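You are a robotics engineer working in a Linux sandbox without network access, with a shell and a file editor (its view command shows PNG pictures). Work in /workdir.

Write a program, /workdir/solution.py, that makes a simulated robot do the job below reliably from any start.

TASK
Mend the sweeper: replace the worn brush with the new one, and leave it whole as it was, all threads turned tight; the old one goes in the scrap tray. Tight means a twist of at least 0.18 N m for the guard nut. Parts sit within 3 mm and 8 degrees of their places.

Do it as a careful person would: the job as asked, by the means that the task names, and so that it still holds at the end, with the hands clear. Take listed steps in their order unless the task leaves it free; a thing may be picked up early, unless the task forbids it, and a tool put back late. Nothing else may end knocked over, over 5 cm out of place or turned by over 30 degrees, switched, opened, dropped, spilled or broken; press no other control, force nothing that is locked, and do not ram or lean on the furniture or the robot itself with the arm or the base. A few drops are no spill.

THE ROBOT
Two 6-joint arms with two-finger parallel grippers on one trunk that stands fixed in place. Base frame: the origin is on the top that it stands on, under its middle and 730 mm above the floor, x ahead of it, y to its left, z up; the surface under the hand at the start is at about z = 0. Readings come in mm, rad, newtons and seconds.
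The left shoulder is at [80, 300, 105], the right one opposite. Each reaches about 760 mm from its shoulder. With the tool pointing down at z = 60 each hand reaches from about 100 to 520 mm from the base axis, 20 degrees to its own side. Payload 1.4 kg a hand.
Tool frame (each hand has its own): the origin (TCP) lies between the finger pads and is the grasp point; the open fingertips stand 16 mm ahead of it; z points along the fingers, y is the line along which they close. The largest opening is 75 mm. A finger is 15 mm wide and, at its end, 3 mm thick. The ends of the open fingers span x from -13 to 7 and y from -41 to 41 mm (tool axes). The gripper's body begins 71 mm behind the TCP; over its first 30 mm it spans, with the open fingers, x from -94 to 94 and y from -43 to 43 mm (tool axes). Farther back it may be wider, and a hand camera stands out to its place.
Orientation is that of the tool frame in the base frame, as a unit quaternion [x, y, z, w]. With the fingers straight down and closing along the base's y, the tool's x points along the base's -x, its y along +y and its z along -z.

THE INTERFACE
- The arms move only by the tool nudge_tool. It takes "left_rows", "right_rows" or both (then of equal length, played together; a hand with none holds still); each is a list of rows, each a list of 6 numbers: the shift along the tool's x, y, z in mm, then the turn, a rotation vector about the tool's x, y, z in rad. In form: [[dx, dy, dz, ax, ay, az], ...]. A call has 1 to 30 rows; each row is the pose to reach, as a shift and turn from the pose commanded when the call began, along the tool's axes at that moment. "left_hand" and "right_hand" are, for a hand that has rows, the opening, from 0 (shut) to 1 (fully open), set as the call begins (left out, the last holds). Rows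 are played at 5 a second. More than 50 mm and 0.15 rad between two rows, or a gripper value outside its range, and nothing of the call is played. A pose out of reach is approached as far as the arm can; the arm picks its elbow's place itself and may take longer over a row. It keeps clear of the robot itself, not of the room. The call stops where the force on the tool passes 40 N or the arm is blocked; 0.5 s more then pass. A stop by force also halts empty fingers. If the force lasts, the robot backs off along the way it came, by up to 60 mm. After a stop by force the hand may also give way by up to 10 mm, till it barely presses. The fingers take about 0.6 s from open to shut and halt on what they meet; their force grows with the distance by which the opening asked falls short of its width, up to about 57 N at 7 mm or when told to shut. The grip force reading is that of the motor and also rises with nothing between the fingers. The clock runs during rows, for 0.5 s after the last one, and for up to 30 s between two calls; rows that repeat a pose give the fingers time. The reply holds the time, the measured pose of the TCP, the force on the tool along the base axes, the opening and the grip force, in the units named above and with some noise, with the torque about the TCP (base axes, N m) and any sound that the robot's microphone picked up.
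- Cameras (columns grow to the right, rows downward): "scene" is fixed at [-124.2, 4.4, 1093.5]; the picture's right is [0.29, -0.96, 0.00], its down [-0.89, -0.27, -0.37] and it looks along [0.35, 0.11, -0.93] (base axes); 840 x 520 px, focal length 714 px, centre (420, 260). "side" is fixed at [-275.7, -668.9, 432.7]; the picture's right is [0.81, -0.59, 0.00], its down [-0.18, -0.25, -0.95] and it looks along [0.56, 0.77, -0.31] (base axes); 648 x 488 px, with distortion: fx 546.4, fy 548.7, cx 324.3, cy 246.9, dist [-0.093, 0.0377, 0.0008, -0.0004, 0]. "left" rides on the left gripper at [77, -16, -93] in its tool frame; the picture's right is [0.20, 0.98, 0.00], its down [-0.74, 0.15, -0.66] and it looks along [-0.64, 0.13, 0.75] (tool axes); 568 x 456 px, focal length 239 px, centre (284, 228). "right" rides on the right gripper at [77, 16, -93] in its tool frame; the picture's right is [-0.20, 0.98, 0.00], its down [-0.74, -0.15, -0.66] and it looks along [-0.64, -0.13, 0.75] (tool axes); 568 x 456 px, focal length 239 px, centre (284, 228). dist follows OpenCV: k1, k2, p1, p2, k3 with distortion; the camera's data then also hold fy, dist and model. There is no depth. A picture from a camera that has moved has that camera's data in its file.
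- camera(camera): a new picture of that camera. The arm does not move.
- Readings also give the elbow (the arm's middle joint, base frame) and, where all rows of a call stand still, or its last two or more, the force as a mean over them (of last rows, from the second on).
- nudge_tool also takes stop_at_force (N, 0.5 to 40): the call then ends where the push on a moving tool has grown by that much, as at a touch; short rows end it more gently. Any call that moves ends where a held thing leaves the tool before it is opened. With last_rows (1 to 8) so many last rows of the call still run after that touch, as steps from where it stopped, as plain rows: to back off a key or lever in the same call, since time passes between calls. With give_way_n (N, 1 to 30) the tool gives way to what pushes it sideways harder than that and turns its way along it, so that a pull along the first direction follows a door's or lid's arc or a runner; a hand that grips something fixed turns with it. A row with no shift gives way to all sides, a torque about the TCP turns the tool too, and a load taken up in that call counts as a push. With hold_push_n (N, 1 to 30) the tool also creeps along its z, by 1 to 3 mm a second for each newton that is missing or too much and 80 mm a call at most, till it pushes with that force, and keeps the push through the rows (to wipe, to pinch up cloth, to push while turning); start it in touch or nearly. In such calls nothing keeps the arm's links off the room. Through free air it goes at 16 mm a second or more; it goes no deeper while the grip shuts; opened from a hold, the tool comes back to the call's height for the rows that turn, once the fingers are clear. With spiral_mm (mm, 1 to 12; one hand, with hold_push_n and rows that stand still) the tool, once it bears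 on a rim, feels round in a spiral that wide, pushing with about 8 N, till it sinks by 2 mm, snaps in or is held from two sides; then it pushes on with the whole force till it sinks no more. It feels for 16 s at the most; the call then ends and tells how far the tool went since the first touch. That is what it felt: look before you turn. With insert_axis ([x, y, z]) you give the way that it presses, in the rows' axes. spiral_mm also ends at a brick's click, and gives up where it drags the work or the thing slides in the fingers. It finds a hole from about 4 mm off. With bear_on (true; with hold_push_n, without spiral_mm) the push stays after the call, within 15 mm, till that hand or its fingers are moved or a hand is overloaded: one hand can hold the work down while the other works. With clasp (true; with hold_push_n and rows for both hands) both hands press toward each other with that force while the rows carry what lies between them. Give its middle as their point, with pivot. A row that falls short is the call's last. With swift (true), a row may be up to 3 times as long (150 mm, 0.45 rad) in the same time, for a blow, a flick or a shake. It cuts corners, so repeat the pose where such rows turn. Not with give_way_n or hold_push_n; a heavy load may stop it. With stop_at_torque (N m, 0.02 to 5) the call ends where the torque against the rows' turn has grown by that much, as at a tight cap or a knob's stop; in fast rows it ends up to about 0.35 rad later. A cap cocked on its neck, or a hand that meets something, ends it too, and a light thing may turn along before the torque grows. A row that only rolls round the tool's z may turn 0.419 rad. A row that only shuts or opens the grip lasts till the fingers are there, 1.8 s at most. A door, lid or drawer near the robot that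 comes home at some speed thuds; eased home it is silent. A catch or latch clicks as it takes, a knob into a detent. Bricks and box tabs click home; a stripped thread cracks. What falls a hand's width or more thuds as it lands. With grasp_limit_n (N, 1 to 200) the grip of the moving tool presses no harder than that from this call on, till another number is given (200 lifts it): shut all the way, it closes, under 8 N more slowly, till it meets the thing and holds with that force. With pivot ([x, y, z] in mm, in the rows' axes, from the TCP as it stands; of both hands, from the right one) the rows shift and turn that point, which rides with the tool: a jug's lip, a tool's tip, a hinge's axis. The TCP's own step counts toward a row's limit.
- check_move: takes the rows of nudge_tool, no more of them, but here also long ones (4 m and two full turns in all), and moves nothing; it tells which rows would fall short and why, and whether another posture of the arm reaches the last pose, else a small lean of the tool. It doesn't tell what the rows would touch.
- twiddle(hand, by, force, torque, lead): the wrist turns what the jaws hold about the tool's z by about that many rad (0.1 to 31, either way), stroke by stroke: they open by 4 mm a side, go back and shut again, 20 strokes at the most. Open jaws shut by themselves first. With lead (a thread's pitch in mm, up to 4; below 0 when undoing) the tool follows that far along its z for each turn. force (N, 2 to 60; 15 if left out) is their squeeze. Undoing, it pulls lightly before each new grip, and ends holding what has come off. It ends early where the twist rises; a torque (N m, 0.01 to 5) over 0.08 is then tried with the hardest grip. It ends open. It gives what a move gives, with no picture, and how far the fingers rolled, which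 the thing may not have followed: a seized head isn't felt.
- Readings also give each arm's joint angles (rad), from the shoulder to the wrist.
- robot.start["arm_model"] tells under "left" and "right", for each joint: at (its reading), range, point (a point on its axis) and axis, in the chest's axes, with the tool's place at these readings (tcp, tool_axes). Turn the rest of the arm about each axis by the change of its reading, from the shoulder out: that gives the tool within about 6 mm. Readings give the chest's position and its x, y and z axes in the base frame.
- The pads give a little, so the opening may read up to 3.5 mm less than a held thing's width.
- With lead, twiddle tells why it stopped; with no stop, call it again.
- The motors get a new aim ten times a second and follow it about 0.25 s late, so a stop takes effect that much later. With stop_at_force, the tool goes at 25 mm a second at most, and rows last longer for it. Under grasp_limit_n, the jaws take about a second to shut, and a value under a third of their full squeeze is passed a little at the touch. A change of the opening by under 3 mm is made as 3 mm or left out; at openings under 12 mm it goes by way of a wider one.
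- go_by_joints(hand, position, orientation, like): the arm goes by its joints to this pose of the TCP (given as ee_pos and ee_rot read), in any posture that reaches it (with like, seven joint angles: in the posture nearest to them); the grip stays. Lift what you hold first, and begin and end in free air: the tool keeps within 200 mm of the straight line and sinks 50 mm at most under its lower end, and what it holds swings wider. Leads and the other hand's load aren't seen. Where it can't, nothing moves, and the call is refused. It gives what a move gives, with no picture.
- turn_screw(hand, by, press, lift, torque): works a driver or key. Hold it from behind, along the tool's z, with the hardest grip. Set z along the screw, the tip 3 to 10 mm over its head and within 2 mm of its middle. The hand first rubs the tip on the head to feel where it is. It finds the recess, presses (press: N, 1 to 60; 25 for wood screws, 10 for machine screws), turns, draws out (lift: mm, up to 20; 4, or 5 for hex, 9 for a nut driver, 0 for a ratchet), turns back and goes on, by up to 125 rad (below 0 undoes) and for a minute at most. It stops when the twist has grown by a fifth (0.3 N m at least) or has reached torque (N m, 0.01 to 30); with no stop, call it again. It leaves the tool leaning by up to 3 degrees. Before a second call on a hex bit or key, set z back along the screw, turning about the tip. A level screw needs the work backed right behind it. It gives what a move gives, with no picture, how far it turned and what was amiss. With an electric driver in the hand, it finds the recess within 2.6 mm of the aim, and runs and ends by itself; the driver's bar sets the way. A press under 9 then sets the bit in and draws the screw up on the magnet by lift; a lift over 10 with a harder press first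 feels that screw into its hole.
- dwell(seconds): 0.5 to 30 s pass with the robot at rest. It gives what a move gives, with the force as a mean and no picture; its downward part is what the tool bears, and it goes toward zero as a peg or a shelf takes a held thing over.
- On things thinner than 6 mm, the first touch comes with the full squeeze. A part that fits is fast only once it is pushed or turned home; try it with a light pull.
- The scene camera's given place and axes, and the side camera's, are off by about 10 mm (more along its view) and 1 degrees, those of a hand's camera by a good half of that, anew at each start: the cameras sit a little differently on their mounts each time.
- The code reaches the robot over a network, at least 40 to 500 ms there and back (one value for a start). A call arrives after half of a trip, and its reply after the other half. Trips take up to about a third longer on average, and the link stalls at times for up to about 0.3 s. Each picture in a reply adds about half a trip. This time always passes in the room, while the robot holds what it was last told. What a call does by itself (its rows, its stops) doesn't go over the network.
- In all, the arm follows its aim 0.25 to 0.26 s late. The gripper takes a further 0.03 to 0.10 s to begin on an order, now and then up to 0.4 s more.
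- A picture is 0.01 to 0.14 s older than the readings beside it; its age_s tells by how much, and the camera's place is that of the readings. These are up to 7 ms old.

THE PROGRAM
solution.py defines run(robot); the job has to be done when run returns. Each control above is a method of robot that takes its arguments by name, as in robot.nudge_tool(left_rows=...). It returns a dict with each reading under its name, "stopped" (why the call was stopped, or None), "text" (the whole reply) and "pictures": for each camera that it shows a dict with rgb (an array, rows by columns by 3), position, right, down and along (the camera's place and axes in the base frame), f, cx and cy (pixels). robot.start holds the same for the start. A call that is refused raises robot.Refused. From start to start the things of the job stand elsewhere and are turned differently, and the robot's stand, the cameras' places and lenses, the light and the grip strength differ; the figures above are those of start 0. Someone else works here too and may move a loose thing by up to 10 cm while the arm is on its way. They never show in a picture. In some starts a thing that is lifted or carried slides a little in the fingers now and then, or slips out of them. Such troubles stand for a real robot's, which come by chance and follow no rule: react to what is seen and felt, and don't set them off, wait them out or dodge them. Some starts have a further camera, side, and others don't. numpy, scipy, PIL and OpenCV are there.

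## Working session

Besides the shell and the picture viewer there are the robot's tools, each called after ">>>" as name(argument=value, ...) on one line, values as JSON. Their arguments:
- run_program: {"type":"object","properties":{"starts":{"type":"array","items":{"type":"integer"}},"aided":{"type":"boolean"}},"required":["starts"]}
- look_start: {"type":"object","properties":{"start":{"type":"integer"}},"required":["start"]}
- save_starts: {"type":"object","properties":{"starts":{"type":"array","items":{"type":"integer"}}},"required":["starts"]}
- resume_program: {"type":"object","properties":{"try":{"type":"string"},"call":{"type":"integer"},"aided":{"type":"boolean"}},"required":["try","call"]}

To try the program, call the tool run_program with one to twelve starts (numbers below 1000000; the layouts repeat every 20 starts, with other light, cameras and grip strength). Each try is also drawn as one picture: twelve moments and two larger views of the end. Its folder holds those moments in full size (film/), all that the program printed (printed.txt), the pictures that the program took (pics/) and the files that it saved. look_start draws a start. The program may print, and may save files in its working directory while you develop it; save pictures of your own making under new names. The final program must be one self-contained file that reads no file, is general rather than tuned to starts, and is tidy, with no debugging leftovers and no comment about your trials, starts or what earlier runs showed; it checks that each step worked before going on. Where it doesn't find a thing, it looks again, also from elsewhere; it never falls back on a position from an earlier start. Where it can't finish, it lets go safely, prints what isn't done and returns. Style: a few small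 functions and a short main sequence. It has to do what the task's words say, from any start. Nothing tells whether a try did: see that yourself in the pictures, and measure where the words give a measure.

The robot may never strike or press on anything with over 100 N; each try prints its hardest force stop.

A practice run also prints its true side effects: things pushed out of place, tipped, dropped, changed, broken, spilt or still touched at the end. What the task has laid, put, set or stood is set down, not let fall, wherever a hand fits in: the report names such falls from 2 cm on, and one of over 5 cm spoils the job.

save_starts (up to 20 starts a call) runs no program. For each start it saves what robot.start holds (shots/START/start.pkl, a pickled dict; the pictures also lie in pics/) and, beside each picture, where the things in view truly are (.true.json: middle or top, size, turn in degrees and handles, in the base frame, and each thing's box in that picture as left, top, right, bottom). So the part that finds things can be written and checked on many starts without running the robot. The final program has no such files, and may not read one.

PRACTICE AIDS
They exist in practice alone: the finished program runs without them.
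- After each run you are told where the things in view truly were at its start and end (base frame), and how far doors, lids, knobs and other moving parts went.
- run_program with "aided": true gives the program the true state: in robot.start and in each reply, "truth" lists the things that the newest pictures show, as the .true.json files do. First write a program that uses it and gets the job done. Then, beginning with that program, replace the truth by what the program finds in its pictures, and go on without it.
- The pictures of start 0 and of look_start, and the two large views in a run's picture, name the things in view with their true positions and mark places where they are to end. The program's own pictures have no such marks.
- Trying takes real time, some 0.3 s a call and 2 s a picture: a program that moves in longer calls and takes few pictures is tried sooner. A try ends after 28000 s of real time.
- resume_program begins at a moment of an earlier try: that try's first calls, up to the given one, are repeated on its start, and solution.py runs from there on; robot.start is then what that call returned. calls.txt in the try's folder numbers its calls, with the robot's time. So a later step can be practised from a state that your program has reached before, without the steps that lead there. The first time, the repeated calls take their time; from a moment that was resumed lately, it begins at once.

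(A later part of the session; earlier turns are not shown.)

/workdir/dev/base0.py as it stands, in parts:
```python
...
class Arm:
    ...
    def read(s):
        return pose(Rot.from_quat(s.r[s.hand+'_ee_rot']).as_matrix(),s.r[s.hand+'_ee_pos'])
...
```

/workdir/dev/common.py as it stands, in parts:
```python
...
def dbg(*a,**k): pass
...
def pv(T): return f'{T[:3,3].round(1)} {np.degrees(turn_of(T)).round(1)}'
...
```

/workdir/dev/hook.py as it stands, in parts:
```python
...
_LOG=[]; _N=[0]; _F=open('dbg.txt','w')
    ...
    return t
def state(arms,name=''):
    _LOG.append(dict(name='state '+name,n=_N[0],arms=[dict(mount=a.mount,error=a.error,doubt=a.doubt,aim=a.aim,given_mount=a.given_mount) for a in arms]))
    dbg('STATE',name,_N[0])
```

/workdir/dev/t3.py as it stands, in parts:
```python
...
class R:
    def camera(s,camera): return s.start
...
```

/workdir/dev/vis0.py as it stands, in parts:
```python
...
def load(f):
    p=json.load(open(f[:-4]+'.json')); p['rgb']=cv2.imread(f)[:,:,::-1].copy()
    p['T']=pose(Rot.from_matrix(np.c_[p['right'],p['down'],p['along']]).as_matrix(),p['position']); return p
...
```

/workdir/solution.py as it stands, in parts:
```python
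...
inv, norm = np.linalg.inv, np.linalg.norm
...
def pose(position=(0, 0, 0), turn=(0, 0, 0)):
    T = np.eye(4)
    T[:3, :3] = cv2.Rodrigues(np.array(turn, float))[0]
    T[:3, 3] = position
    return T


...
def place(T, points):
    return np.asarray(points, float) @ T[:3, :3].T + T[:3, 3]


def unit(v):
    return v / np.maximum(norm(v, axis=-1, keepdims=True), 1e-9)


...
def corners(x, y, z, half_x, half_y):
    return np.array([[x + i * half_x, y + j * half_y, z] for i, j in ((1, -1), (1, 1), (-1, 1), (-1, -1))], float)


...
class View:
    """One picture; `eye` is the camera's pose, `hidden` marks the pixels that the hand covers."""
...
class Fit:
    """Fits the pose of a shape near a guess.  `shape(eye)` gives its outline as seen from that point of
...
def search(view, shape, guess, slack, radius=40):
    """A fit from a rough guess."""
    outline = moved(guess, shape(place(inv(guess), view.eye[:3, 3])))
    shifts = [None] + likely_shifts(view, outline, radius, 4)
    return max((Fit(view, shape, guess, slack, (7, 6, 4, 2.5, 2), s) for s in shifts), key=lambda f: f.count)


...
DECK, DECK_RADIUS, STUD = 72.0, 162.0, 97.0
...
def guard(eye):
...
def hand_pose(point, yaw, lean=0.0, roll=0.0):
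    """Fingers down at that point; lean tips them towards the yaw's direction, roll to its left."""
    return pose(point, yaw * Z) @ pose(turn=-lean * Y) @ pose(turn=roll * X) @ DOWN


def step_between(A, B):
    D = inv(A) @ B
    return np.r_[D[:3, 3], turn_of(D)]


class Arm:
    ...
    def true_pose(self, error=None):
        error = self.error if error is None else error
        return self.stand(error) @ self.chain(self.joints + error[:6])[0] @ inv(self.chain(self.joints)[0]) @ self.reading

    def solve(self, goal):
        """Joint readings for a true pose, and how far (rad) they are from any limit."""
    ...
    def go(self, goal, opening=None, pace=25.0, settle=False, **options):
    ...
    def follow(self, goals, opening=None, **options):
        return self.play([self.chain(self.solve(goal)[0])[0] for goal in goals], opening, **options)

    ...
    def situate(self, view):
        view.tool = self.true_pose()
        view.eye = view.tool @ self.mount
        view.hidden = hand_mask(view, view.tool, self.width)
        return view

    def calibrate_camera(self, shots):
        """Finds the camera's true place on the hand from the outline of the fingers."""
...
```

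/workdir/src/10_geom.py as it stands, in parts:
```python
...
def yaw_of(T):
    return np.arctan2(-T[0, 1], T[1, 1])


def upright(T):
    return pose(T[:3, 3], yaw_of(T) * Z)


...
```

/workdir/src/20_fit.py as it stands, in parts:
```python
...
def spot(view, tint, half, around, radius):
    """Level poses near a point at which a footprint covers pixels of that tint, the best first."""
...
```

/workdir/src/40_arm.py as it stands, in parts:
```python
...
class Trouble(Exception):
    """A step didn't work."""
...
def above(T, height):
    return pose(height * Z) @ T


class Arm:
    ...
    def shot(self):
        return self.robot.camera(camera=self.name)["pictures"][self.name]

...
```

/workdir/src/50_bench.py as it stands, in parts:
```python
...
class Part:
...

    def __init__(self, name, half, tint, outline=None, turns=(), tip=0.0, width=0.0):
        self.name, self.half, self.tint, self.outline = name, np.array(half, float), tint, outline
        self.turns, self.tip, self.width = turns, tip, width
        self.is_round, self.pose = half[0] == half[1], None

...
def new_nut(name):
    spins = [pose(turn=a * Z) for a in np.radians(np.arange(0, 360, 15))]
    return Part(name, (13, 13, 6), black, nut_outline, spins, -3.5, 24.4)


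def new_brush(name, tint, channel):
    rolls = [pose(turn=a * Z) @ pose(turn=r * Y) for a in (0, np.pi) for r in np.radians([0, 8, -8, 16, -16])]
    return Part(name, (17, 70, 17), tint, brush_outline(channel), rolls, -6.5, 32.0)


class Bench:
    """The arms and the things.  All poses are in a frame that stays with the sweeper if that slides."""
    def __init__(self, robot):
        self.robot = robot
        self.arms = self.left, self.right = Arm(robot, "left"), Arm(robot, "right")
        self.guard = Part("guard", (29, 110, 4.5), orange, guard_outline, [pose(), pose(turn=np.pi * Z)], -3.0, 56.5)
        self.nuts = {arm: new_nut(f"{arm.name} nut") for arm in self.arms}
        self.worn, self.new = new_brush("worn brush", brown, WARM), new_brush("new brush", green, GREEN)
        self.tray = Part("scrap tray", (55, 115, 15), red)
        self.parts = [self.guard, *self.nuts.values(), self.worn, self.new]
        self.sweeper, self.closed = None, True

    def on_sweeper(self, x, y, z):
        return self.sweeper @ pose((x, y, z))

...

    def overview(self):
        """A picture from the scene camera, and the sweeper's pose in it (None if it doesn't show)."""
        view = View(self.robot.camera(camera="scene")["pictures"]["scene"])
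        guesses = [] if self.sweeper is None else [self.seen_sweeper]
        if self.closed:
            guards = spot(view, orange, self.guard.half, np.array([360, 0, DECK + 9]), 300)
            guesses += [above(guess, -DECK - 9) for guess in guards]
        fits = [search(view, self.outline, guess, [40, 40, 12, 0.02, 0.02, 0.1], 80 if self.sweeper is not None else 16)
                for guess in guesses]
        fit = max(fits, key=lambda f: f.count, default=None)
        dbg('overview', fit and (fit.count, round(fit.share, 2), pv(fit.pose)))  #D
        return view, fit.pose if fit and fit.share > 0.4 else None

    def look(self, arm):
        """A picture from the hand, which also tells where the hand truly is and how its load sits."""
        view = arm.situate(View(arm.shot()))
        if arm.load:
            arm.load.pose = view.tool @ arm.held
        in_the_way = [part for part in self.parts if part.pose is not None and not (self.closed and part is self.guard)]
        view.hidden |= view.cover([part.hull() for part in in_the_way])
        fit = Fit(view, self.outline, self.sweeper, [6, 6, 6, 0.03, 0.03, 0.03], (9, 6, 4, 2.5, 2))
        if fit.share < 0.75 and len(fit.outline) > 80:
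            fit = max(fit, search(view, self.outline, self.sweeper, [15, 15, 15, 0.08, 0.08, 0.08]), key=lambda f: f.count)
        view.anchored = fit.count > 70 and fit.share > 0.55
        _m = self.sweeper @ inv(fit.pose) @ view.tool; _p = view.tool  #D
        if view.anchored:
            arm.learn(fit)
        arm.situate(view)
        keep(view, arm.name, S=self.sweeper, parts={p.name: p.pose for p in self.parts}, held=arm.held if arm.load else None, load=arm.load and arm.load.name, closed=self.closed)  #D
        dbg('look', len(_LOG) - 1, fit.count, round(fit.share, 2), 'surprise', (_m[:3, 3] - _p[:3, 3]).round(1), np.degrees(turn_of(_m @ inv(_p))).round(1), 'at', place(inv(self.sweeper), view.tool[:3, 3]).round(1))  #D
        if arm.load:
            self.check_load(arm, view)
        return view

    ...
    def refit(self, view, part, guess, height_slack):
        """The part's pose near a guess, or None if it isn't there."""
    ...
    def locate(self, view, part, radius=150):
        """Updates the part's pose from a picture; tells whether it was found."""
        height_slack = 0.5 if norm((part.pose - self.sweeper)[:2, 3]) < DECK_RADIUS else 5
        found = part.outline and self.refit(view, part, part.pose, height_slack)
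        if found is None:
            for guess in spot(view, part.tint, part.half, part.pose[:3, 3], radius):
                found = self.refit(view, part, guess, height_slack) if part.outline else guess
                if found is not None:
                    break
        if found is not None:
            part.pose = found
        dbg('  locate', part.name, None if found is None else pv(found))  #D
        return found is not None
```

```bash
cd /workdir; python3 - <<'E'
s=open('src/50_bench.py').read()
a=s.index('    def overview'); b=s.index('    def look')
s=s[:a]+'''    def overview(self):
        return View(self.robot.camera(camera="scene")["pictures"]["scene"])

    def sweeper_in(self, view):
        """The sweeper's pose as a picture shows it, or None."""
        guesses = [] if self.sweeper is None else [self.sweeper]
        if self.closed:
            guards = spot(view, orange, self.guard.half, np.array([360, 0, DECK + 9]), 300)
            guesses += [above(guess, -DECK - 9) for guess in guards]
        fits = [search(view, self.outline, guess, [40, 40, 15, 0.05, 0.05, 0.1], 80 if guess is self.sweeper else 24)
                for guess in guesses]
        fit = max(fits, key=lambda f: f.count, default=None)
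        dbg('sweeper_in', fit and (fit.count, round(fit.share, 2), pv(fit.pose)))  #D
        return fit.pose if fit and fit.share > 0.45 and fit.count > 100 else None

    def put_sweeper(self, seen):
        """Notes where the sweeper stands; what lies on it goes along."""
        new = pose(place(seen, DECK * Z) * [1, 1, 0], yaw_of(seen) * Z)
        for part in self.parts:
            if part.pose is not None and self.over_deck(part.pose):
                part.pose = new @ inv(self.sweeper) @ part.pose
        self.sweeper = new

    def over_deck(self, T):
        return norm((T - self.sweeper)[:2, 3]) < DECK_RADIUS

'''+s[b:]
s=s.replace("0.5 if norm((part.pose - self.sweeper)[:2, 3]) < DECK_RADIUS else 5","0.5 if self.over_deck(part.pose) else 5")
s=s.replace("found = part.outline and self.refit(view, part, part.pose, height_slack)","found = self.refit(view, part, part.pose, height_slack) if part.outline else None")
open('src/50_bench.py','w').write(s)
E
cat > src/60_moves.py <<'E'
# ---------------------------------------------------------------- moving about, picking up and setting down

CLEAR = 108.0
LEANS = np.radians([15, 20, 10, 25])


def lowest(arm, tool):
    """The height of the fingertips or of the load, whichever is lower, with the hand at that pose."""
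    low = tool[2, 3] - 16
    return min(low, (tool @ arm.held)[2, 3] - arm.load.half[2]) if arm.load else low


def travel(bench, arm, goal, opening=None):
    """Up, across and down, no higher than the way needs."""
    here = arm.true_pose()
    level = max(lowest(arm, here), lowest(arm, goal))
    if not (arm.load and bench.over_deck(here) and bench.over_deck(goal)) and norm(step_between(here, goal)[:2]) > 40:
        level = max(level, CLEAR)
    for T in (here, goal):
        if lowest(arm, T) < level - 3:
            arm.go(above(T, level - lowest(arm, T)), pace=20)
        elif T is goal:
            break
    arm.go(goal, opening, pace=20)


def home_pose(arm, turn=0.0):
    return pose(arm.pivots[0] * [1, 1, 0], turn * Z) @ hand_pose((150, 35 * arm.side, 170), 0, np.radians(8))


def go_home(bench, arm):
    if norm(step_between(arm.true_pose(), home_pose(arm))[:3]) > 30:
        travel(bench, arm, home_pose(arm))


def make_way_for(bench, arm):
    for other in bench.arms:
        if other is not arm:
            go_home(bench, other)


def ease(bench, arm, hand):
    """How well a pose of the hand, and the way down to it, suit the arm; below 0 they don't."""
    joints, room = arm.solve(hand)
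    if room > 0:
        room = min(room, arm.room(above(hand, max(30, CLEAR + 25 - hand[2, 3]))))
    body = place(inv(bench.sweeper) @ hand, corners(20, 0, -71, 72, 40))
    if any((norm(body[:, :2], axis=1) < DECK_RADIUS + 25) & (body[:, 2] < 100)):
        room = min(room, 0.045)
    return min(room, 0.2) - 0.04 - 0.01 * abs(joints[5]) - 0.15 * abs(hand[2, 1]) * (room > 0.1)


def best_turn(bench, arm, part, T, grip):
    """The ease of the best way to hold the part at that pose, and the part's pose turned that way."""
    return max(((ease(bench, arm, T @ turn @ grip), T @ turn) for turn in part.turns), key=lambda option: option[0])


def best_grip(bench, arm, part, sites):
    """The ease of the grip that serves best at all these poses of the part, and that grip."""
    options = []
    for along in (0,) if part.is_round else (0, -20):
        for lean in LEANS:
            grip = part.grip(lean, along)
            options.append((min(best_turn(bench, arm, part, T, grip)[0] for T in sites), grip))
            if options[-1][0] > 0.05:
                return options[-1]
    return max(options, key=lambda option: option[0])


def firm_look(bench, arm):
    """A look at the sweeper; if it isn't where it was, it is searched."""
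    view = bench.look(arm)
    if not view.anchored:
        find_sweeper(bench, arm)
        raise Trouble("the sweeper wasn't where it had been")
    return view


def find_sweeper(bench, arm):
    seen = bench.sweeper_in(bench.overview())
    for turn in (-0.6, -1.0, -0.2):
        if seen is not None:
            bench.put_sweeper(seen)
            way = (bench.sweeper[:3, 3] - arm.pivots[0]) * [1, 1, 0]
            goal = hand_pose(arm.pivots[0] * [1, 1, 0] + unit(way) * (norm(way) - 110) + 165 * Z,
                             np.arctan2(way[1], way[0]), np.radians(15))
        else:
            goal = home_pose(arm, turn * arm.side)
        arm.go(goal, pace=20)
        was_near, seen = seen is not None, bench.sweeper_in(arm.situate(View(arm.shot())))
        if was_near and seen is not None:
            bench.put_sweeper(seen)
            return bench.look(arm)
    raise Trouble("the sweeper wasn't found")


def find(bench, arm, part):
    """Searches the table for a part, from the arm's rest and from above."""
    for turn in (0, -0.5, 0.5):
        travel(bench, arm, home_pose(arm, turn * arm.side))
        if bench.locate(bench.look(arm), part, 260):
            return
    raise Trouble(f"the {part.name} wasn't found")


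def pick(bench, arm, part, destination):
    """Takes the part in a grip that also serves at its destination, and lifts it a little."""
    make_way_for(bench, arm)
    opening = min(part.width + 17, 75)
    _, grip = best_grip(bench, arm, part, [part.pose, destination])
    for gap, wiggle in ((45, 0), (part.half[2] - part.tip + 7, 1)):
        for _ in range(3):
            expected = best_turn(bench, arm, part, part.pose, grip)[1]
            travel(bench, arm, above(expected @ grip, gap), opening)
            if wiggle:
                arm.go(above(expected @ grip, gap), wiggle=wiggle)
            if not bench.locate(bench.look(arm), part):
                find(bench, arm, part)
            elif norm((part.pose - expected)[:2, 3]) < (4 if wiggle else 15):
                break
        else:
            raise Trouble(f"the {part.name} wasn't found")
    part.pose = best_turn(bench, arm, part, part.pose, grip)[1]
    hand = part.pose @ grip
    arm.go(above(hand, gap), wiggle=0.5)
    if arm.go(hand, pace=4, stop_at_force=6) and (arm.true_pose() - hand)[2, 3] > 3:
        raise Trouble(f"the fingers met something over the {part.name}")
    arm.grip(part.width - 5)
    dbg('pick', part.name, arm.width, pv(inv(hand) @ arm.true_pose()))  #D
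    if abs(arm.width - part.width) > 2.5:
        raise Trouble(f"the fingers missed the {part.name}")
    view = bench.look(arm)
    fit = Fit(view, part.outline, part.pose, [3, 2, 0.3 if bench.over_deck(part.pose) else 2, 0.003, 1e-4, 0.02])
    arm.load, arm.held = part, inv(view.tool) @ fit.pose
    dbg('held', fit.count, round(fit.share, 2), pv(grip @ arm.held))  #D
    if arm.go(above(view.tool, gap + 8), pace=4, stop_at_force=14):
        raise Trouble(f"the {part.name} didn't come free")


def let_go(arm):
    part, arm.load = arm.load, None
    part.pose = upright(arm.true_pose() @ arm.held)
    arm.grip(min(part.width + 15, 75))
    arm.go(above(arm.true_pose(), 2 * part.half[2] + 12), pace=6)


def set_down(bench, arm, target, gap=10.0):
    """Carries the load to that pose, lowers it till it bears, and lets go."""
    part = arm.load
    target = best_turn(bench, arm, part, target, inv(arm.held))[1]
    travel(bench, arm, above(target @ inv(arm.held), gap))
    bench.look(arm)
    arm.go(above(target @ inv(arm.held), gap), wiggle=0.6)
    if not arm.go(above(target @ inv(arm.held), -16), pace=2, stop_at_force=4):
        raise Trouble(f"nothing bore the {part.name}")
    dbg('set', part.name, pv(inv(target) @ arm.true_pose() @ arm.held))  #D
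    let_go(arm)


def seat(bench, arm, target, catch):
    """Lowers the load into its place; it can catch on something up to `catch` above that."""
    part = arm.load
    target = best_turn(bench, arm, part, target, inv(arm.held))[1]
    travel(bench, arm, above(target @ inv(arm.held), catch + 8))
    firm_look(bench, arm)
    goal = target @ inv(arm.held)
    for attempt in range(8):
        arm.go(above(goal, catch + 4), wiggle=1)
        firm_look(bench, arm)
        dbg('seat hover', attempt, part.name, pv(inv(target) @ part.pose))  #D
        goal = target @ inv(arm.held)
        arm.go(above(goal, catch + 2), wiggle=0.5)
        arm.go(above(goal, catch - 6), pace=2, wiggle=0.6)
        firm_look(bench, arm)
        dbg('seat down', attempt, part.name, pv(inv(target) @ part.pose), arm.force)  #D
        if (part.pose - target)[2, 3] < catch - 2.5:
            arm.go(above(goal, -6), pace=2.5, stop_at_force=8)
            arm.go(above(goal, -5), wiggle=0.5)
            firm_look(bench, arm)
            dbg('seat home', attempt, part.name, pv(inv(target) @ part.pose), arm.force)  #D
            if (part.pose - target)[2, 3] < 1.5:
                arm.go(above(goal, -1))
                return
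    raise Trouble(f"the {part.name} didn't go into its place")


E
cat > src/70_nuts.py <<'E'
# ---------------------------------------------------------------- the nuts

PITCH, NUT_HOME = 1.0, DECK + 9 + 6


def stroke_plan(arm, nut, stud, grips):
    """A grip, and the turns about the stud between which the arm can stroke with it."""
    way = stud[:3, 3] - arm.pivots[0]
    middle, options = np.arctan2(way[1], way[0]) - np.pi / 2 - yaw_of(stud), []
    for grip in grips:
        ends = []
        for sign in (-1, 1):
            angle = middle
            while abs(angle - middle) < 1.25 and arm.room(
                    *[above(stud @ pose(turn=(angle + 0.13 * sign) * Z) @ grip, h) for h in (-3, 22)]) > 0.06:
                angle += 0.13 * sign
            ends.append(angle)
        options.append((grip, *ends))
        if ends[1] - ends[0] > 2.1:
            break
    best = max(options, key=lambda option: option[2] - option[1])
    dbg('strokes', np.degrees([np.arccos(-best[0][2, 2]), best[1] - middle, best[2] - middle]).round())  #D
    if best[2] - best[1] < 0.6:
        raise Trouble(f"the {arm.name} arm has no room to turn the {nut.name}")
    return best


def nut_hand(stud, grip, angle, height):
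    return stud @ pose(height * Z, angle * Z) @ grip


def swing(arm, stud, grip, angles, heights, opening, step=0.28, wait=4, **options):
    """Sets the opening, then turns the hand about the stud."""
    shares = np.linspace(0, 1, int(abs(angles[1] - angles[0]) / step) + 2)
    goals = [nut_hand(stud, grip, np.interp(s, (0, 1), angles), np.interp(s, (0, 1), heights))
             for s in [0] * (wait - 1) + [*shares, 1]]
    return arm.follow(goals, opening, swift=step > 0.15, **options)


def comes_along(arm, hand):
    """Pulls lightly; tells whether the nut follows."""
    before = arm.reading[2, 3]
    arm.follow([above(hand, h) for h in (3.5, 7, 7, 7)])
    dbg('pull', round(arm.reading[2, 3] - before, 1), arm.force)  #D
    return arm.reading[2, 3] - before > 2.5


def unscrew(bench, arm):
    """Turns the nut off its stud and ends holding it."""
    make_way_for(bench, arm)
    nut, stud = bench.nuts[arm], bench.on_sweeper(0, arm.side * STUD, NUT_HOME)
    grips = [nut.grip(lean) for lean in LEANS]
    grip, first, last = stroke_plan(arm, nut, stud, grips)
    travel(bench, arm, nut_hand(stud, grip, (first + last) / 2, 32), 44)
    firm_look(bench, arm)
    grip, first, last = stroke_plan(arm, nut, stud, grips)
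    for angle in (last, (first + last) / 2, first):
        arm.go(nut_hand(stud, grip, angle, 22))
        firm_look(bench, arm)
    arm.go(nut_hand(stud, grip, first, 16), wiggle=1)
    arm.go(nut_hand(stud, grip, first, 0), pace=5)
    height, rise = 0.0, (last - first) / (2 * np.pi) * PITCH
    while height < 12:
        swing(arm, stud, grip, (first, last), (height, height + rise), nut.width - 4.5, 0.28 if height else 0.14)
        height += rise
        if abs(arm.width - nut.width) > 2.5:
            raise Trouble(f"the fingers missed the {nut.name}")
        if height > 3 and comes_along(arm, nut_hand(stud, grip, last, height)):
            arm.load, arm.held = nut, inv(grip)
            if not arm.go(nut_hand(stud, grip, last, height + 12), pace=3, stop_at_force=7):
                return
            arm.load = None
        swing(arm, stud, grip, (last, first), (height, height), 44)
    raise Trouble(f"the {nut.name} didn't come off")


E
cat > dev/exp3.py <<'E'
def tr(robot,*names):
    dbg('TRUE',[(x['name'][-5:],x['centre'],x.get('yaw'),x.get('tilt'),x.get('foot_top_z')) for x in robot.last.get('truth',[]) if 'centre' in x and x['name'] in names])
def run(robot):
    b=Bench(robot)
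    for arm in b.arms:
        arm.calibrate_camera(robot.start['pictures'][arm.name])
        arm.go(home_pose(arm),44,pace=20)
        arm.calibrate_camera(arm.shot())
    find_sweeper(b,b.left)
    b.guard.pose=b.on_sweeper(0,0,DECK+4.5); b.worn.pose=b.on_sweeper(0,0,66.7)
    for arm in b.arms: b.nuts[arm].pose=b.on_sweeper(0,arm.side*STUD,NUT_HOME)
    for arm in b.arms:
        unscrew(b,arm); b.look(arm); tr(robot,'guard nut')
        set_down(b,arm,b.on_sweeper(-127,arm.side*60,DECK+6)); b.locate(b.look(arm),b.nuts[arm]); tr(robot,'guard nut')
    state(b,'nuts')
    park=b.on_sweeper(-66,0,DECK+4.5); home=b.guard.pose
    ga=max(b.arms,key=lambda a:best_grip(b,a,b.guard,[home,park])[0])
    pick(b,ga,b.guard,park); b.closed=False; set_down(b,ga,park); b.locate(b.look(ga),b.guard); tr(robot,'brush guard')
    state(b,'guard')
    make_way_for(b,b.left); b.tray.pose=pose((260,310,15)); find(b,b.left,b.tray); tr(robot,'scrap tray')
    pick(b,b.left,b.worn,above(b.tray.pose,6))
    T=best_turn(b,b.left,b.worn,above(b.tray.pose,6),inv(b.left.held))[1]
    travel(b,b.left,above(T@inv(b.left.held),80)); b.locate(b.look(b.left),b.tray); tr(robot,'scrap tray','worn brush')
    set_down(b,b.left,above(b.tray.pose,6),20); b.look(b.left); tr(robot,'scrap tray','worn brush')
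    state(b,'worn')
    make_way_for(b,b.right); b.new.pose=pose((300,-320,25)); find(b,b.right,b.new); tr(robot,'brush')
    pick(b,b.right,b.new,b.on_sweeper(0,0,66.7)); b.look(b.right); tr(robot,'brush','brush holder')
    state(b,'new held')
    seat(b,b.right,b.on_sweeper(0,0,66.7),22.5); let_go(b.right); b.locate(b.look(b.right),b.new); tr(robot,'brush','upturned sweeper')
    state(b,'new')
    pick(b,ga,b.guard,home); state(b,'guard held')
    seat(b,ga,home,18); let_go(ga); b.locate(b.look(ga),b.guard); tr(robot,'brush guard','upturned sweeper'); b.closed=True
    state(b,'closed')
E
python3 - <<'E'
s=open('/workdir/dev/hook.py').read()
a=s.index('def state(')
s=s[:a]+'''def state(b,name=''):
    _LOG.append(dict(name='state '+name,n=_N[0],S=b.sweeper,closed=b.closed,parts={p.name:p.pose for p in b.parts+[b.tray]},
        arms=[dict(mount=a.mount,error=a.error,doubt=a.doubt,aim=a.aim,given_mount=a.given_mount,held=a.held,load=a.load and a.load.name) for a in b.arms]))
    dbg('STATE',name,_N[0])
'''
open('/workdir/dev/hook.py','w').write(s)
E
cat > dev/mk.sh <<'E'
#!/bin/bash
cd /workdir; cat src/[0-8]*.py "$@" dev/hook.py > solution.py; python3 -m pyflakes solution.py 2>/dev/null | grep -v redefinition; python3 -c "import ast;ast.parse(open('solution.py').read())"
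E
dev/mk.sh dev/exp3.py
cat > dev/t4.py <<'E'
exec(open('/workdir/dev/common.py').read())
import time
class R: pass
seen=set()
for n in range(20):
    r=R(); r.start=pickle.load(open(f'shots/{n}/start.pkl','rb')); b=Bench(r)
    T={t['name']:t for t in json.load(open(f'shots/{n}/pics/000_scene.true.json'))['things'] if 'centre' in t}
    b.sweeper=pose([*T['upturned sweeper']['centre'][:2],0])
    P=lambda nm,z:pose([*T[nm]['centre'][:2],z],np.radians(T[nm]['yaw']+90)*Z)
    def f(a,p,sites):
        e,g=best_grip(b,a,p,sites); o=f'{e:.2f} l{np.degrees(np.arccos(-g[2,2])):.0f} a{g[1,3]:.0f}'
        for s in sites:
            H=best_turn(b,a,p,s,g)[1]@g; o+=f' y{np.degrees(np.arctan2(-H[1,0],-H[0,0])):.0f}r{np.degrees(H[2,1]):.0f}'
        return o
    W=b.on_sweeper(0,0,66.7); t=time.time()
    print(n,b.sweeper[:2,3],'new',f(b.right,b.new,[P('brush',25),W]),end=' | ')
    if tuple(b.sweeper[:2,3]) not in seen:
        seen.add(tuple(b.sweeper[:2,3]))
        print('worn',f(b.left,b.worn,[W,P('scrap tray',21)]),'| guard',*[f(a,b.guard,[b.on_sweeper(0,0,76.5),b.on_sweeper(-66,0,76.5)]) for a in b.arms],end=' ')
        for a in b.arms:
            g,x,y=stroke_plan(a,b.nuts[a],b.on_sweeper(0,a.side*97,87),[b.nuts[a].grip(l) for l in LEANS]); print(f'nut l{np.degrees(np.arccos(-g[2,2])):.0f} {np.degrees(y-x):.0f}',end=' ')
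        print([round(a.room(home_pose(a,t)),2) for a in b.arms for t in (0,)],end='')
    print()
E
python3 dev/t4.py
```

```text
0 [300.  90.] new 0.13 l15 a-5 y78r0 y92r-8 | worn 0.14 l15 a-5 y-90r0 y90r0 | guard 0.15 l15 a-5 y-90r0 y-90r0 0.08 l15 a-5 y90r0 y90r0 nut l15 149 nut l15 149 [np.float64(0.08), np.float64(0.08)]
1 [400. -60.] new 0.12 l15 a-5 y86r-8 y92r-8 | worn 0.11 l15 a-5 y-94r16 y-90r0 | guard 0.14 l25 a-7 y-90r0 y-90r0 0.12 l15 a-5 y90r0 y90r0 nut l15 149 nut l15 149 [np.float64(0.08), np.float64(0.08)]
2 [300.  40.] new 0.15 l15 a-5 y71r0 y90r0 | worn 0.10 l15 a-5 y-90r0 y90r0 | guard 0.15 l15 a-5 y-90r0 y-90r0 0.15 l15 a-5 y90r0 y90r0 nut l15 149 nut l15 149 [np.float64(0.08), np.float64(0.08)]
3 [400.  40.] new 0.13 l15 a-5 y-72r0 y92r-8 | worn 0.13 l15 a-5 y-92r8 y90r0 | guard 0.10 l15 a-5 y-90r0 y-90r0 0.15 l25 a-7 y90r0 y90r0 nut l15 149 nut l15 149 [np.float64(0.08), np.float64(0.08)]
4 [400. -10.] new 0.11 l15 a-5 y-82r8 y92r-8 | worn 0.12 l15 a-5 y-92r8 y92r-8 | guard 0.12 l20 a-6 y-90r0 y-90r0 0.15 l20 a-6 y90r0 y90r0 nut l15 149 nut l15 149 [np.float64(0.08), np.float64(0.08)]
5 [400. -60.] new 0.13 l15 a-5 y56r0 y92r-8 | 
6 [ 400. -110.] new 0.15 l15 a-5 y60r0 y90r0 | worn 0.10 l15 a-25 y-94r16 y-90r0 | guard -1.05 l10 a-5 y-90r0 y-90r0 0.15 l15 a-5 y90r0 y90r0 nut l25 134 nut l15 149 [np.float64(0.08), np.float64(0.08)]
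7 [400. -60.] new 0.06 l15 a-5 y-98r0 y92r-8 | 
8 [350. -10.] new 0.11 l15 a-5 y-89r0 y90r0 | worn 0.11 l15 a-5 y-90r0 y-92r8 | guard 0.15 l15 a-5 y-90r0 y-90r0 0.15 l15 a-5 y90r0 y90r0 nut l15 149 nut l15 149 [np.float64(0.08), np.float64(0.08)]
9 [400.  40.] new 0.13 l15 a-5 y-57r0 y92r-8 | 
10 [400. -60.] new 0.13 l15 a-5 y-72r0 y92r-8 | 
11 [350. -10.] new 0.13 l15 a-5 y80r0 y90r0 | 
12 [350. -10.] new 0.14 l15 a-5 y-69r0 y90r0 | 
13 [300.  90.] new 0.13 l15 a-5 y91r0 y92r-8 | 
14 [400. -60.] new 0.08 l15 a-5 y60r0 y92r-8 | 
15 [400.  40.] new 0.13 l15 a-5 y77r0 y92r-8 | 
16 [300.  40.] new 0.12 l15 a-5 y93r-8 y90r0 | 
17 [400. -60.] new 0.11 l15 a-5 y58r0 y92r-8 | 
18 [350.  40.] new 0.13 l15 a-5 y57r0 y92r-8 | worn 0.15 l15 a-5 y-90r0 y90r0 | guard 0.15 l15 a-5 y-90r0 y-90r0 0.09 l15 a-5 y90r0 y90r0 nut l15 149 nut l15 149 [np.float64(0.08), np.float64(0.08)]
19 [400. -60.] new 0.13 l15 a-5 y-55r0 y92r-8 | 
```

```bash
cd /workdir; python3 - <<'E'
s=open('src/50_bench.py').read()
s=s.replace("tip=0.0, width=0.0):","tip=0.0, width=0.0, opening=0.0):").replace("self.turns, self.tip, self.width = turns, tip, width","self.turns, self.tip, self.width, self.opening = turns, tip, width, opening")
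s=s.replace("-3.5, 24.4)","-3.5, 24.4, 44.0)").replace("-6.5, 32.0)","-6.0, 32.2, 44.0)").replace("-3.0, 56.5)","-3.0, 56.5, 75.0)")
open('src/50_bench.py','w').write(s)
s=open('src/60_moves.py').read()
s=s.replace("    opening = min(part.width + 17, 75)\n","").replace("above(expected @ grip, gap), opening)","above(expected @ grip, gap), part.opening)").replace("arm.grip(min(part.width + 15, 75))","arm.grip(part.opening)")
s=s.replace("return min(room, 0.2) - 0.04 - 0.01 * abs(joints[5]) - 0.15 * abs(hand[2, 1]) * (room > 0.1)","return min(room, 0.16) - 0.01 * abs(joints[5]) - 0.25 * abs(hand[2, 1])")
s=s.replace("and the way down to it, suit the arm; below 0 they don't.","and the way down to it, suit the arm.").replace("room = min(room, 0.045)","room = min(room, 0.02)")
a=s.index('    options = []\n    for along'); b=s.index('def firm_look')
s=s[:a]+'''    options = []
    for along in (0, -20) if len(part.turns) > 2 and not part.is_round else (0,):
        for rank, lean in enumerate(LEANS):
            grip = part.grip(lean, along)
            worst = min(best_turn(bench, arm, part, T, grip)[0] for T in sites)
            options.append((worst - 0.012 * rank + 0.001 * along, grip))
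    return max(options, key=lambda option: option[0])


'''+s[b:]
open('src/60_moves.py','w').write(s)
E
python3 dev/t4.py | cut -c1-150 | grep worn; dev/mk.sh dev/exp3.py
```

```text
0 [300.  90.] new 0.14 l20 a-6 y78r0 y90r0 | worn 0.15 l15 a-5 y-90r0 y90r0 | guard 0.15 l15 a-5 y-90r0 y-90r0 0.14 l20 a-6 y90r0 y90r0 nut l15 149 nu
1 [400. -60.] new 0.11 l15 a-5 y84r0 y90r0 | worn 0.11 l25 a-7 y-90r0 y-90r0 | guard 0.12 l25 a-7 y-90r0 y-90r0 0.15 l15 a-5 y90r0 y90r0 nut l15 149 n
2 [300.  40.] new 0.15 l15 a-5 y71r0 y90r0 | worn 0.14 l15 a-5 y-90r0 y90r0 | guard 0.15 l15 a-5 y-90r0 y-90r0 0.15 l15 a-5 y90r0 y90r0 nut l15 149 nu
3 [400.  40.] new 0.12 l15 a-5 y-72r0 y92r-8 | worn 0.14 l15 a-5 y-90r0 y90r0 | guard 0.14 l15 a-5 y-90r0 y-90r0 0.12 l25 a-7 y90r0 y90r0 nut l15 149 
4 [400. -10.] new 0.12 l15 a-5 y-80r0 y92r-8 | worn 0.12 l20 a-6 y-90r0 y90r0 | guard 0.14 l20 a-6 y-90r0 y-90r0 0.14 l20 a-6 y90r0 y90r0 nut l15 149 
6 [ 400. -110.] new 0.15 l15 a-5 y60r0 y90r0 | worn 0.06 l15 a-25 y-94r16 y-90r0 | guard -1.01 l15 a-5 y-90r0 y-90r0 0.15 l15 a-5 y90r0 y90r0 nut l25 
8 [350. -10.] new 0.15 l15 a-5 y-89r0 y90r0 | worn 0.12 l15 a-5 y-90r0 y90r0 | guard 0.15 l15 a-5 y-90r0 y-90r0 0.15 l15 a-5 y90r0 y90r0 nut l15 149 n
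18 [350.  40.] new 0.14 l20 a-6 y57r0 y90r0 | worn 0.15 l15 a-5 y-90r0 y90r0 | guard 0.15 l15 a-5 y-90r0 y-90r0 0.14 l20 a-6 y90r0 y90r0 nut l15 149 n
```

>>> run_program(starts=[0,1,6,9], aided=true)

```text
start 0: the program crashed; ended at 479 s after 217 calls; force stops 0; side effects: none; picture: runs/006_start0/film.png
truly, at the start (base frame, mm): brush middle [294.0, -236.0, 25.0], turned -102.0 degrees; brush guard middle [300.0, 90.0, 77.0], turned -90.0 degrees; guard nut middle [300.0, 187.0, 87.0], turned -90.0 degrees; guard nut middle [300.0, -7.0, 87.0], turned -90.0 degrees; worn brush middle [300.0, 90.0, 67.0], turned -90.0 degrees; scrap tray top [210.0, 410.0, 4.0], turned -90.0 degrees; left drive wheel middle [268.0, 232.0, 67.0], turned to -0.0 degrees (shut 0.0, open 360.0); brush holder middle [293.0, -236.0, 13.0], turned -12.0 degrees; service leaflet middle [502.0, 459.0, 133.0], turned -86.0 degrees; upturned sweeper middle [300.0, 90.0, 49.0], turned -90.0 degrees; scrap tray middle [210.0, 410.0, 15.0], turned -90.0 degrees; right drive wheel middle [268.0, -52.0, 67.0], turned to -0.0 degrees (shut 0.0, open 360.0); desk lamp middle [520.0, -699.0, 258.0], turned -30.0 degrees
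truly, at the end (base frame, mm): brush middle [298.0, 90.0, 66.0], turned -90.0 degrees; brush guard middle [233.0, 88.0, 77.0], turned -90.0 degrees; guard nut middle [172.0, 149.0, 78.0], turned -115.0 degrees; guard nut middle [177.0, 30.0, 78.0], turned -61.0 degrees; worn brush middle [209.0, 402.0, 21.0], turned 89.0 degrees; scrap tray top [210.0, 410.0, 4.0], turned -90.0 degrees; upturned sweeper middle [299.0, 90.0, 49.0], turned -90.0 degrees; right drive wheel middle [268.0, -52.0, 67.0], turned to -0.0 degrees (shut 0.0, open 360.0); left drive wheel middle [266.0, 232.0, 67.0], turned to -0.0 degrees (shut 0.0, open 360.0); scrap tray middle [210.0, 410.0, 15.0], turned -90.0 degrees; service leaflet middle [502.0, 459.0, 133.0], turned -86.0 degrees; brush holder middle [294.0, -236.0, 13.0], turned -12.0 degrees
truly, parts that move: left drive wheel turns from 0 (shut) to 360 (open) degrees: -0 at the start, -0 to -0 on the way, -0 at the end; right drive wheel turns from 0 (shut) to 360 (open) degrees: -0 at the start, -0 to -0 on the way, -0 at the end
Traceback (most recent call last):
  File "solution.py", line 954, in run
    try: _run(_Spy(robot))
         ~~~~^^^^^^^^^^^^^
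  File "solution.py", line 926, in run
    pick(b,ga,b.guard,home); state(b,'guard held')
    ~~~~^^^^^^^^^^^^^^^^^^^
  File "solution.py", line 742, in pick
    make_way_for(bench, arm)
    ~~~~~~~~~~~~^^^^^^^^^^^^
  File "solution.py", line 674, in make_way_for
    go_home(bench, other)
    ~~~~~~~^^^^^^^^^^^^^^
  File "solution.py", line 668, in go_home
    travel(bench, arm, home_pose(arm))
    ~~~~~~^^^^^^^^^^^^^^^^^^^^^^^^^^^^
  File "solution.py", line 656, in travel
    arm.go(above(T, level - lowest(arm, T)), pace=20)
    ~~~~~~^^^^^^^^^^^^^^^^^^^^^^^^^^^^^^^^^^^^^^^^^^^
  File "solution.py", line 434, in go
    joints = self.joints_for(goal)
  File "solution.py", line 402, in joints_for
    raise Trouble(f"the {self.name} arm can't reach {goal[:3, 3].round()}")
<run_path>.Trouble: the right arm can't reach [301.  80. 170.]

start 1: the program crashed; ended at 414 s after 155 calls; force stops 0; side effects: none; picture: runs/006_start1/film.png
truly, at the start (base frame, mm): brush middle [382.0, -344.0, 25.0], turned -96.0 degrees; brush guard middle [400.0, -60.0, 77.0], turned -90.0 degrees; guard nut middle [400.0, 37.0, 87.0], turned -90.0 degrees; guard nut middle [400.0, -157.0, 87.0], turned -90.0 degrees; worn brush middle [400.0, -60.0, 67.0], turned -90.0 degrees; scrap tray top [310.0, 260.0, 4.0], turned -90.0 degrees; right drive wheel middle [368.0, -202.0, 67.0], turned to -0.0 degrees (shut 0.0, open 360.0); brush holder middle [382.0, -344.0, 13.0], turned -6.0 degrees; scrap tray middle [310.0, 260.0, 15.0], turned -90.0 degrees; service leaflet middle [590.0, 309.0, 133.0], turned -91.0 degrees; left drive wheel middle [368.0, 82.0, 67.0], turned to -0.0 degrees (shut 0.0, open 360.0); upturned sweeper middle [400.0, -60.0, 49.0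], turned -90.0 degrees
truly, at the end (base frame, mm): brush middle [382.0, -344.0, 25.0], turned -96.0 degrees; brush guard middle [334.0, -61.0, 77.0], turned -90.0 degrees; guard nut middle [273.0, -2.0, 78.0], turned -62.0 degrees; guard nut middle [272.0, -121.0, 78.0], turned -62.0 degrees; worn brush middle [399.0, -62.0, 66.0], turned -90.0 degrees; scrap tray top [310.0, 260.0, 4.0], turned -90.0 degrees; scrap tray middle [310.0, 260.0, 15.0], turned -90.0 degrees; right drive wheel middle [367.0, -203.0, 67.0], turned to 0.0 degrees (shut 0.0, open 360.0); brush holder middle [382.0, -344.0, 13.0], turned -6.0 degrees; left drive wheel middle [368.0, 81.0, 67.0], turned to 0.0 degrees (shut 0.0, open 360.0); upturned sweeper middle [399.0, -61.0, 49.0], turned -90.0 degrees; service leaflet middle [590.0, 309.0, 133.0], turned -91.0 degrees
truly, parts that move: right drive wheel turns from 0 (shut) to 360 (open) degrees: -0 at the start, -0 to -0 on the way, 0 at the end; left drive wheel turns from 0 (shut) to 360 (open) degrees: -0 at the start, -0 to -0 on the way, 0 at the end
Traceback (most recent call last):
  File "solution.py", line 954, in run
    try: _run(_Spy(robot))
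         ~~~~^^^^^^^^^^^^^
  File "solution.py", line 916, in run
    pick(b,b.left,b.worn,above(b.tray.pose,6))
    ~~~~^^^^^^^^^^^^^^^^^^^^^^^^^^^^^^^^^^^^^^
  File "solution.py", line 747, in pick
    travel(bench, arm, above(expected @ grip, gap), part.opening)
    ~~~~~~^^^^^^^^^^^^^^^^^^^^^^^^^^^^^^^^^^^^^^^^^^^^^^^^^^^^^^^
  File "solution.py", line 656, in travel
    arm.go(above(T, level - lowest(arm, T)), pace=20)
    ~~~~~~^^^^^^^^^^^^^^^^^^^^^^^^^^^^^^^^^^^^^^^^^^^
  File "solution.py", line 434, in go
    joints = self.joints_for(goal)
  File "solution.py", line 402, in joints_for
    raise Trouble(f"the {self.name} arm can't reach {goal[:3, 3].round()}")
<run_path>.Trouble: the left arm can't reach [407. -41. 174.]

start 6: the program crashed; ended at 439 s after 159 calls; force stops 0; side effects: none; picture: runs/006_start6/film.png
truly, at the start (base frame, mm): brush middle [358.0, -401.0, 25.0], turned -120.0 degrees; brush guard middle [400.0, -110.0, 77.0], turned -90.0 degrees; guard nut middle [400.0, -13.0, 87.0], turned -90.0 degrees; guard nut middle [400.0, -207.0, 87.0], turned -90.0 degrees; worn brush middle [400.0, -110.0, 67.0], turned -90.0 degrees; scrap tray top [310.0, 210.0, 4.0], turned -90.0 degrees; right drive wheel middle [368.0, -252.0, 67.0], turned to -0.0 degrees (shut 0.0, open 360.0); scrap tray middle [310.0, 210.0, 15.0], turned -90.0 degrees; brush holder middle [358.0, -401.0, 13.0], turned -30.0 degrees; service leaflet middle [592.0, 256.0, 133.0], turned -89.0 degrees; upturned sweeper middle [400.0, -110.0, 49.0], turned -90.0 degrees; left drive wheel middle [368.0, 32.0, 67.0], turned to -0.0 degrees (shut 0.0, open 360.0)
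truly, at the end (base frame, mm): brush middle [358.0, -401.0, 25.0], turned -120.0 degrees; brush guard middle [335.0, -107.0, 77.0], turned -90.0 degrees; guard nut middle [276.0, -54.0, 78.0], turned -48.0 degrees; guard nut middle [276.0, -168.0, 78.0], turned -76.0 degrees; worn brush middle [401.0, -110.0, 66.0], turned -89.0 degrees; scrap tray top [310.0, 210.0, 4.0], turned -90.0 degrees; right drive wheel middle [369.0, -252.0, 67.0], turned to -0.0 degrees (shut 0.0, open 360.0); scrap tray middle [310.0, 210.0, 15.0], turned -90.0 degrees; brush holder middle [358.0, -401.0, 13.0], turned -30.0 degrees; upturned sweeper middle [401.0, -110.0, 49.0], turned -90.0 degrees; left drive wheel middle [368.0, 32.0, 67.0], turned to -0.0 degrees (shut 0.0, open 360.0); service leaflet middle [592.0, 256.0, 133.0], turned -89.0 degrees
truly, parts that move: right drive wheel turns from 0 (shut) to 360 (open) degrees: -0 at the start, -0 to -0 on the way, -0 at the end; left drive wheel turns from 0 (shut) to 360 (open) degrees: -0 at the start, -0 to -0 on the way, -0 at the end
Traceback (most recent call last):
  File "solution.py", line 954, in run
    try: _run(_Spy(robot))
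         ~~~~^^^^^^^^^^^^^
  File "solution.py", line 916, in run
    pick(b,b.left,b.worn,above(b.tray.pose,6))
    ~~~~^^^^^^^^^^^^^^^^^^^^^^^^^^^^^^^^^^^^^^
  File "solution.py", line 747, in pick
    travel(bench, arm, above(expected @ grip, gap), part.opening)
    ~~~~~~^^^^^^^^^^^^^^^^^^^^^^^^^^^^^^^^^^^^^^^^^^^^^^^^^^^^^^^
  File "solution.py", line 656, in travel
    arm.go(above(T, level - lowest(arm, T)), pace=20)
    ~~~~~~^^^^^^^^^^^^^^^^^^^^^^^^^^^^^^^^^^^^^^^^^^^
  File "solution.py", line 434, in go
    joints = self.joints_for(goal)
  File "solution.py", line 402, in joints_for
    raise Trouble(f"the {self.name} arm can't reach {goal[:3, 3].round()}")
<run_path>.Trouble: the left arm can't reach [401. -68. 175.]

start 9: the program crashed; ended at 362 s after 128 calls; force stops 0; side effects: none; picture: runs/006_start9/film.png
truly, at the start (base frame, mm): brush middle [401.0, -297.0, 25.0], turned -57.0 degrees; brush guard middle [400.0, 40.0, 77.0], turned -90.0 degrees; guard nut middle [400.0, 137.0, 87.0], turned -90.0 degrees; guard nut middle [400.0, -57.0, 87.0], turned -90.0 degrees; worn brush middle [400.0, 40.0, 67.0], turned -90.0 degrees; scrap tray top [310.0, 360.0, 4.0], turned -90.0 degrees; brush holder middle [401.0, -298.0, 13.0], turned 33.0 degrees; left drive wheel middle [368.0, 182.0, 67.0], turned to -0.0 degrees (shut 0.0, open 360.0); scrap tray middle [310.0, 360.0, 15.0], turned -90.0 degrees; right drive wheel middle [368.0, -102.0, 67.0], turned to -0.0 degrees (shut 0.0, open 360.0); service leaflet middle [603.0, 405.0, 133.0], turned -88.0 degrees; upturned sweeper middle [400.0, 40.0, 49.0], turned -90.0 degrees
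truly, at the end (base frame, mm): brush middle [401.0, -297.0, 25.0], turned -57.0 degrees; brush guard middle [399.0, 39.0, 77.0], turned -90.0 degrees; guard nut middle [271.0, 97.0, 78.0], turned -92.0 degrees; guard nut middle [271.0, -22.0, 78.0], turned -46.0 degrees; worn brush middle [398.0, 39.0, 66.0], turned -90.0 degrees; scrap tray top [310.0, 360.0, 4.0], turned -90.0 degrees; scrap tray middle [310.0, 360.0, 15.0], turned -90.0 degrees; left drive wheel middle [367.0, 181.0, 67.0], turned to 0.0 degrees (shut 0.0, open 360.0); brush holder middle [401.0, -298.0, 13.0], turned 33.0 degrees; right drive wheel middle [367.0, -103.0, 67.0], turned to 0.0 degrees (shut 0.0, open 360.0); upturned sweeper middle [399.0, 39.0, 49.0], turned -90.0 degrees; service leaflet middle [603.0, 405.0, 133.0], turned -88.0 degrees
truly, parts that move: left drive wheel turns from 0 (shut) to 360 (open) degrees: -0 at the start, -0 to -0 on the way, 0 at the end; right drive wheel turns from 0 (shut) to 360 (open) degrees: -0 at the start, -0 to -0 on the way, 0 at the end
Traceback (most recent call last):
  File "solution.py", line 954, in run
    try: _run(_Spy(robot))
         ~~~~^^^^^^^^^^^^^
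  File "solution.py", line 913, in run
    pick(b,ga,b.guard,park); b.closed=False; set_down(b,ga,park); b.locate(b.look(ga),b.guard); tr(robot,'brush guard')
    ~~~~^^^^^^^^^^^^^^^^^^^
  File "solution.py", line 747, in pick
    travel(bench, arm, above(expected @ grip, gap), part.opening)
    ~~~~~~^^^^^^^^^^^^^^^^^^^^^^^^^^^^^^^^^^^^^^^^^^^^^^^^^^^^^^^
  File "solution.py", line 656, in travel
    arm.go(above(T, level - lowest(arm, T)), pace=20)
    ~~~~~~^^^^^^^^^^^^^^^^^^^^^^^^^^^^^^^^^^^^^^^^^^^
  File "solution.py", line 434, in go
    joints = self.joints_for(goal)
  File "solution.py", line 402, in joints_for
    raise Trouble(f"the {self.name} arm can't reach {goal[:3, 3].round()}")
<run_path>.Trouble: the left arm can't reach [404.  42. 173.]
```

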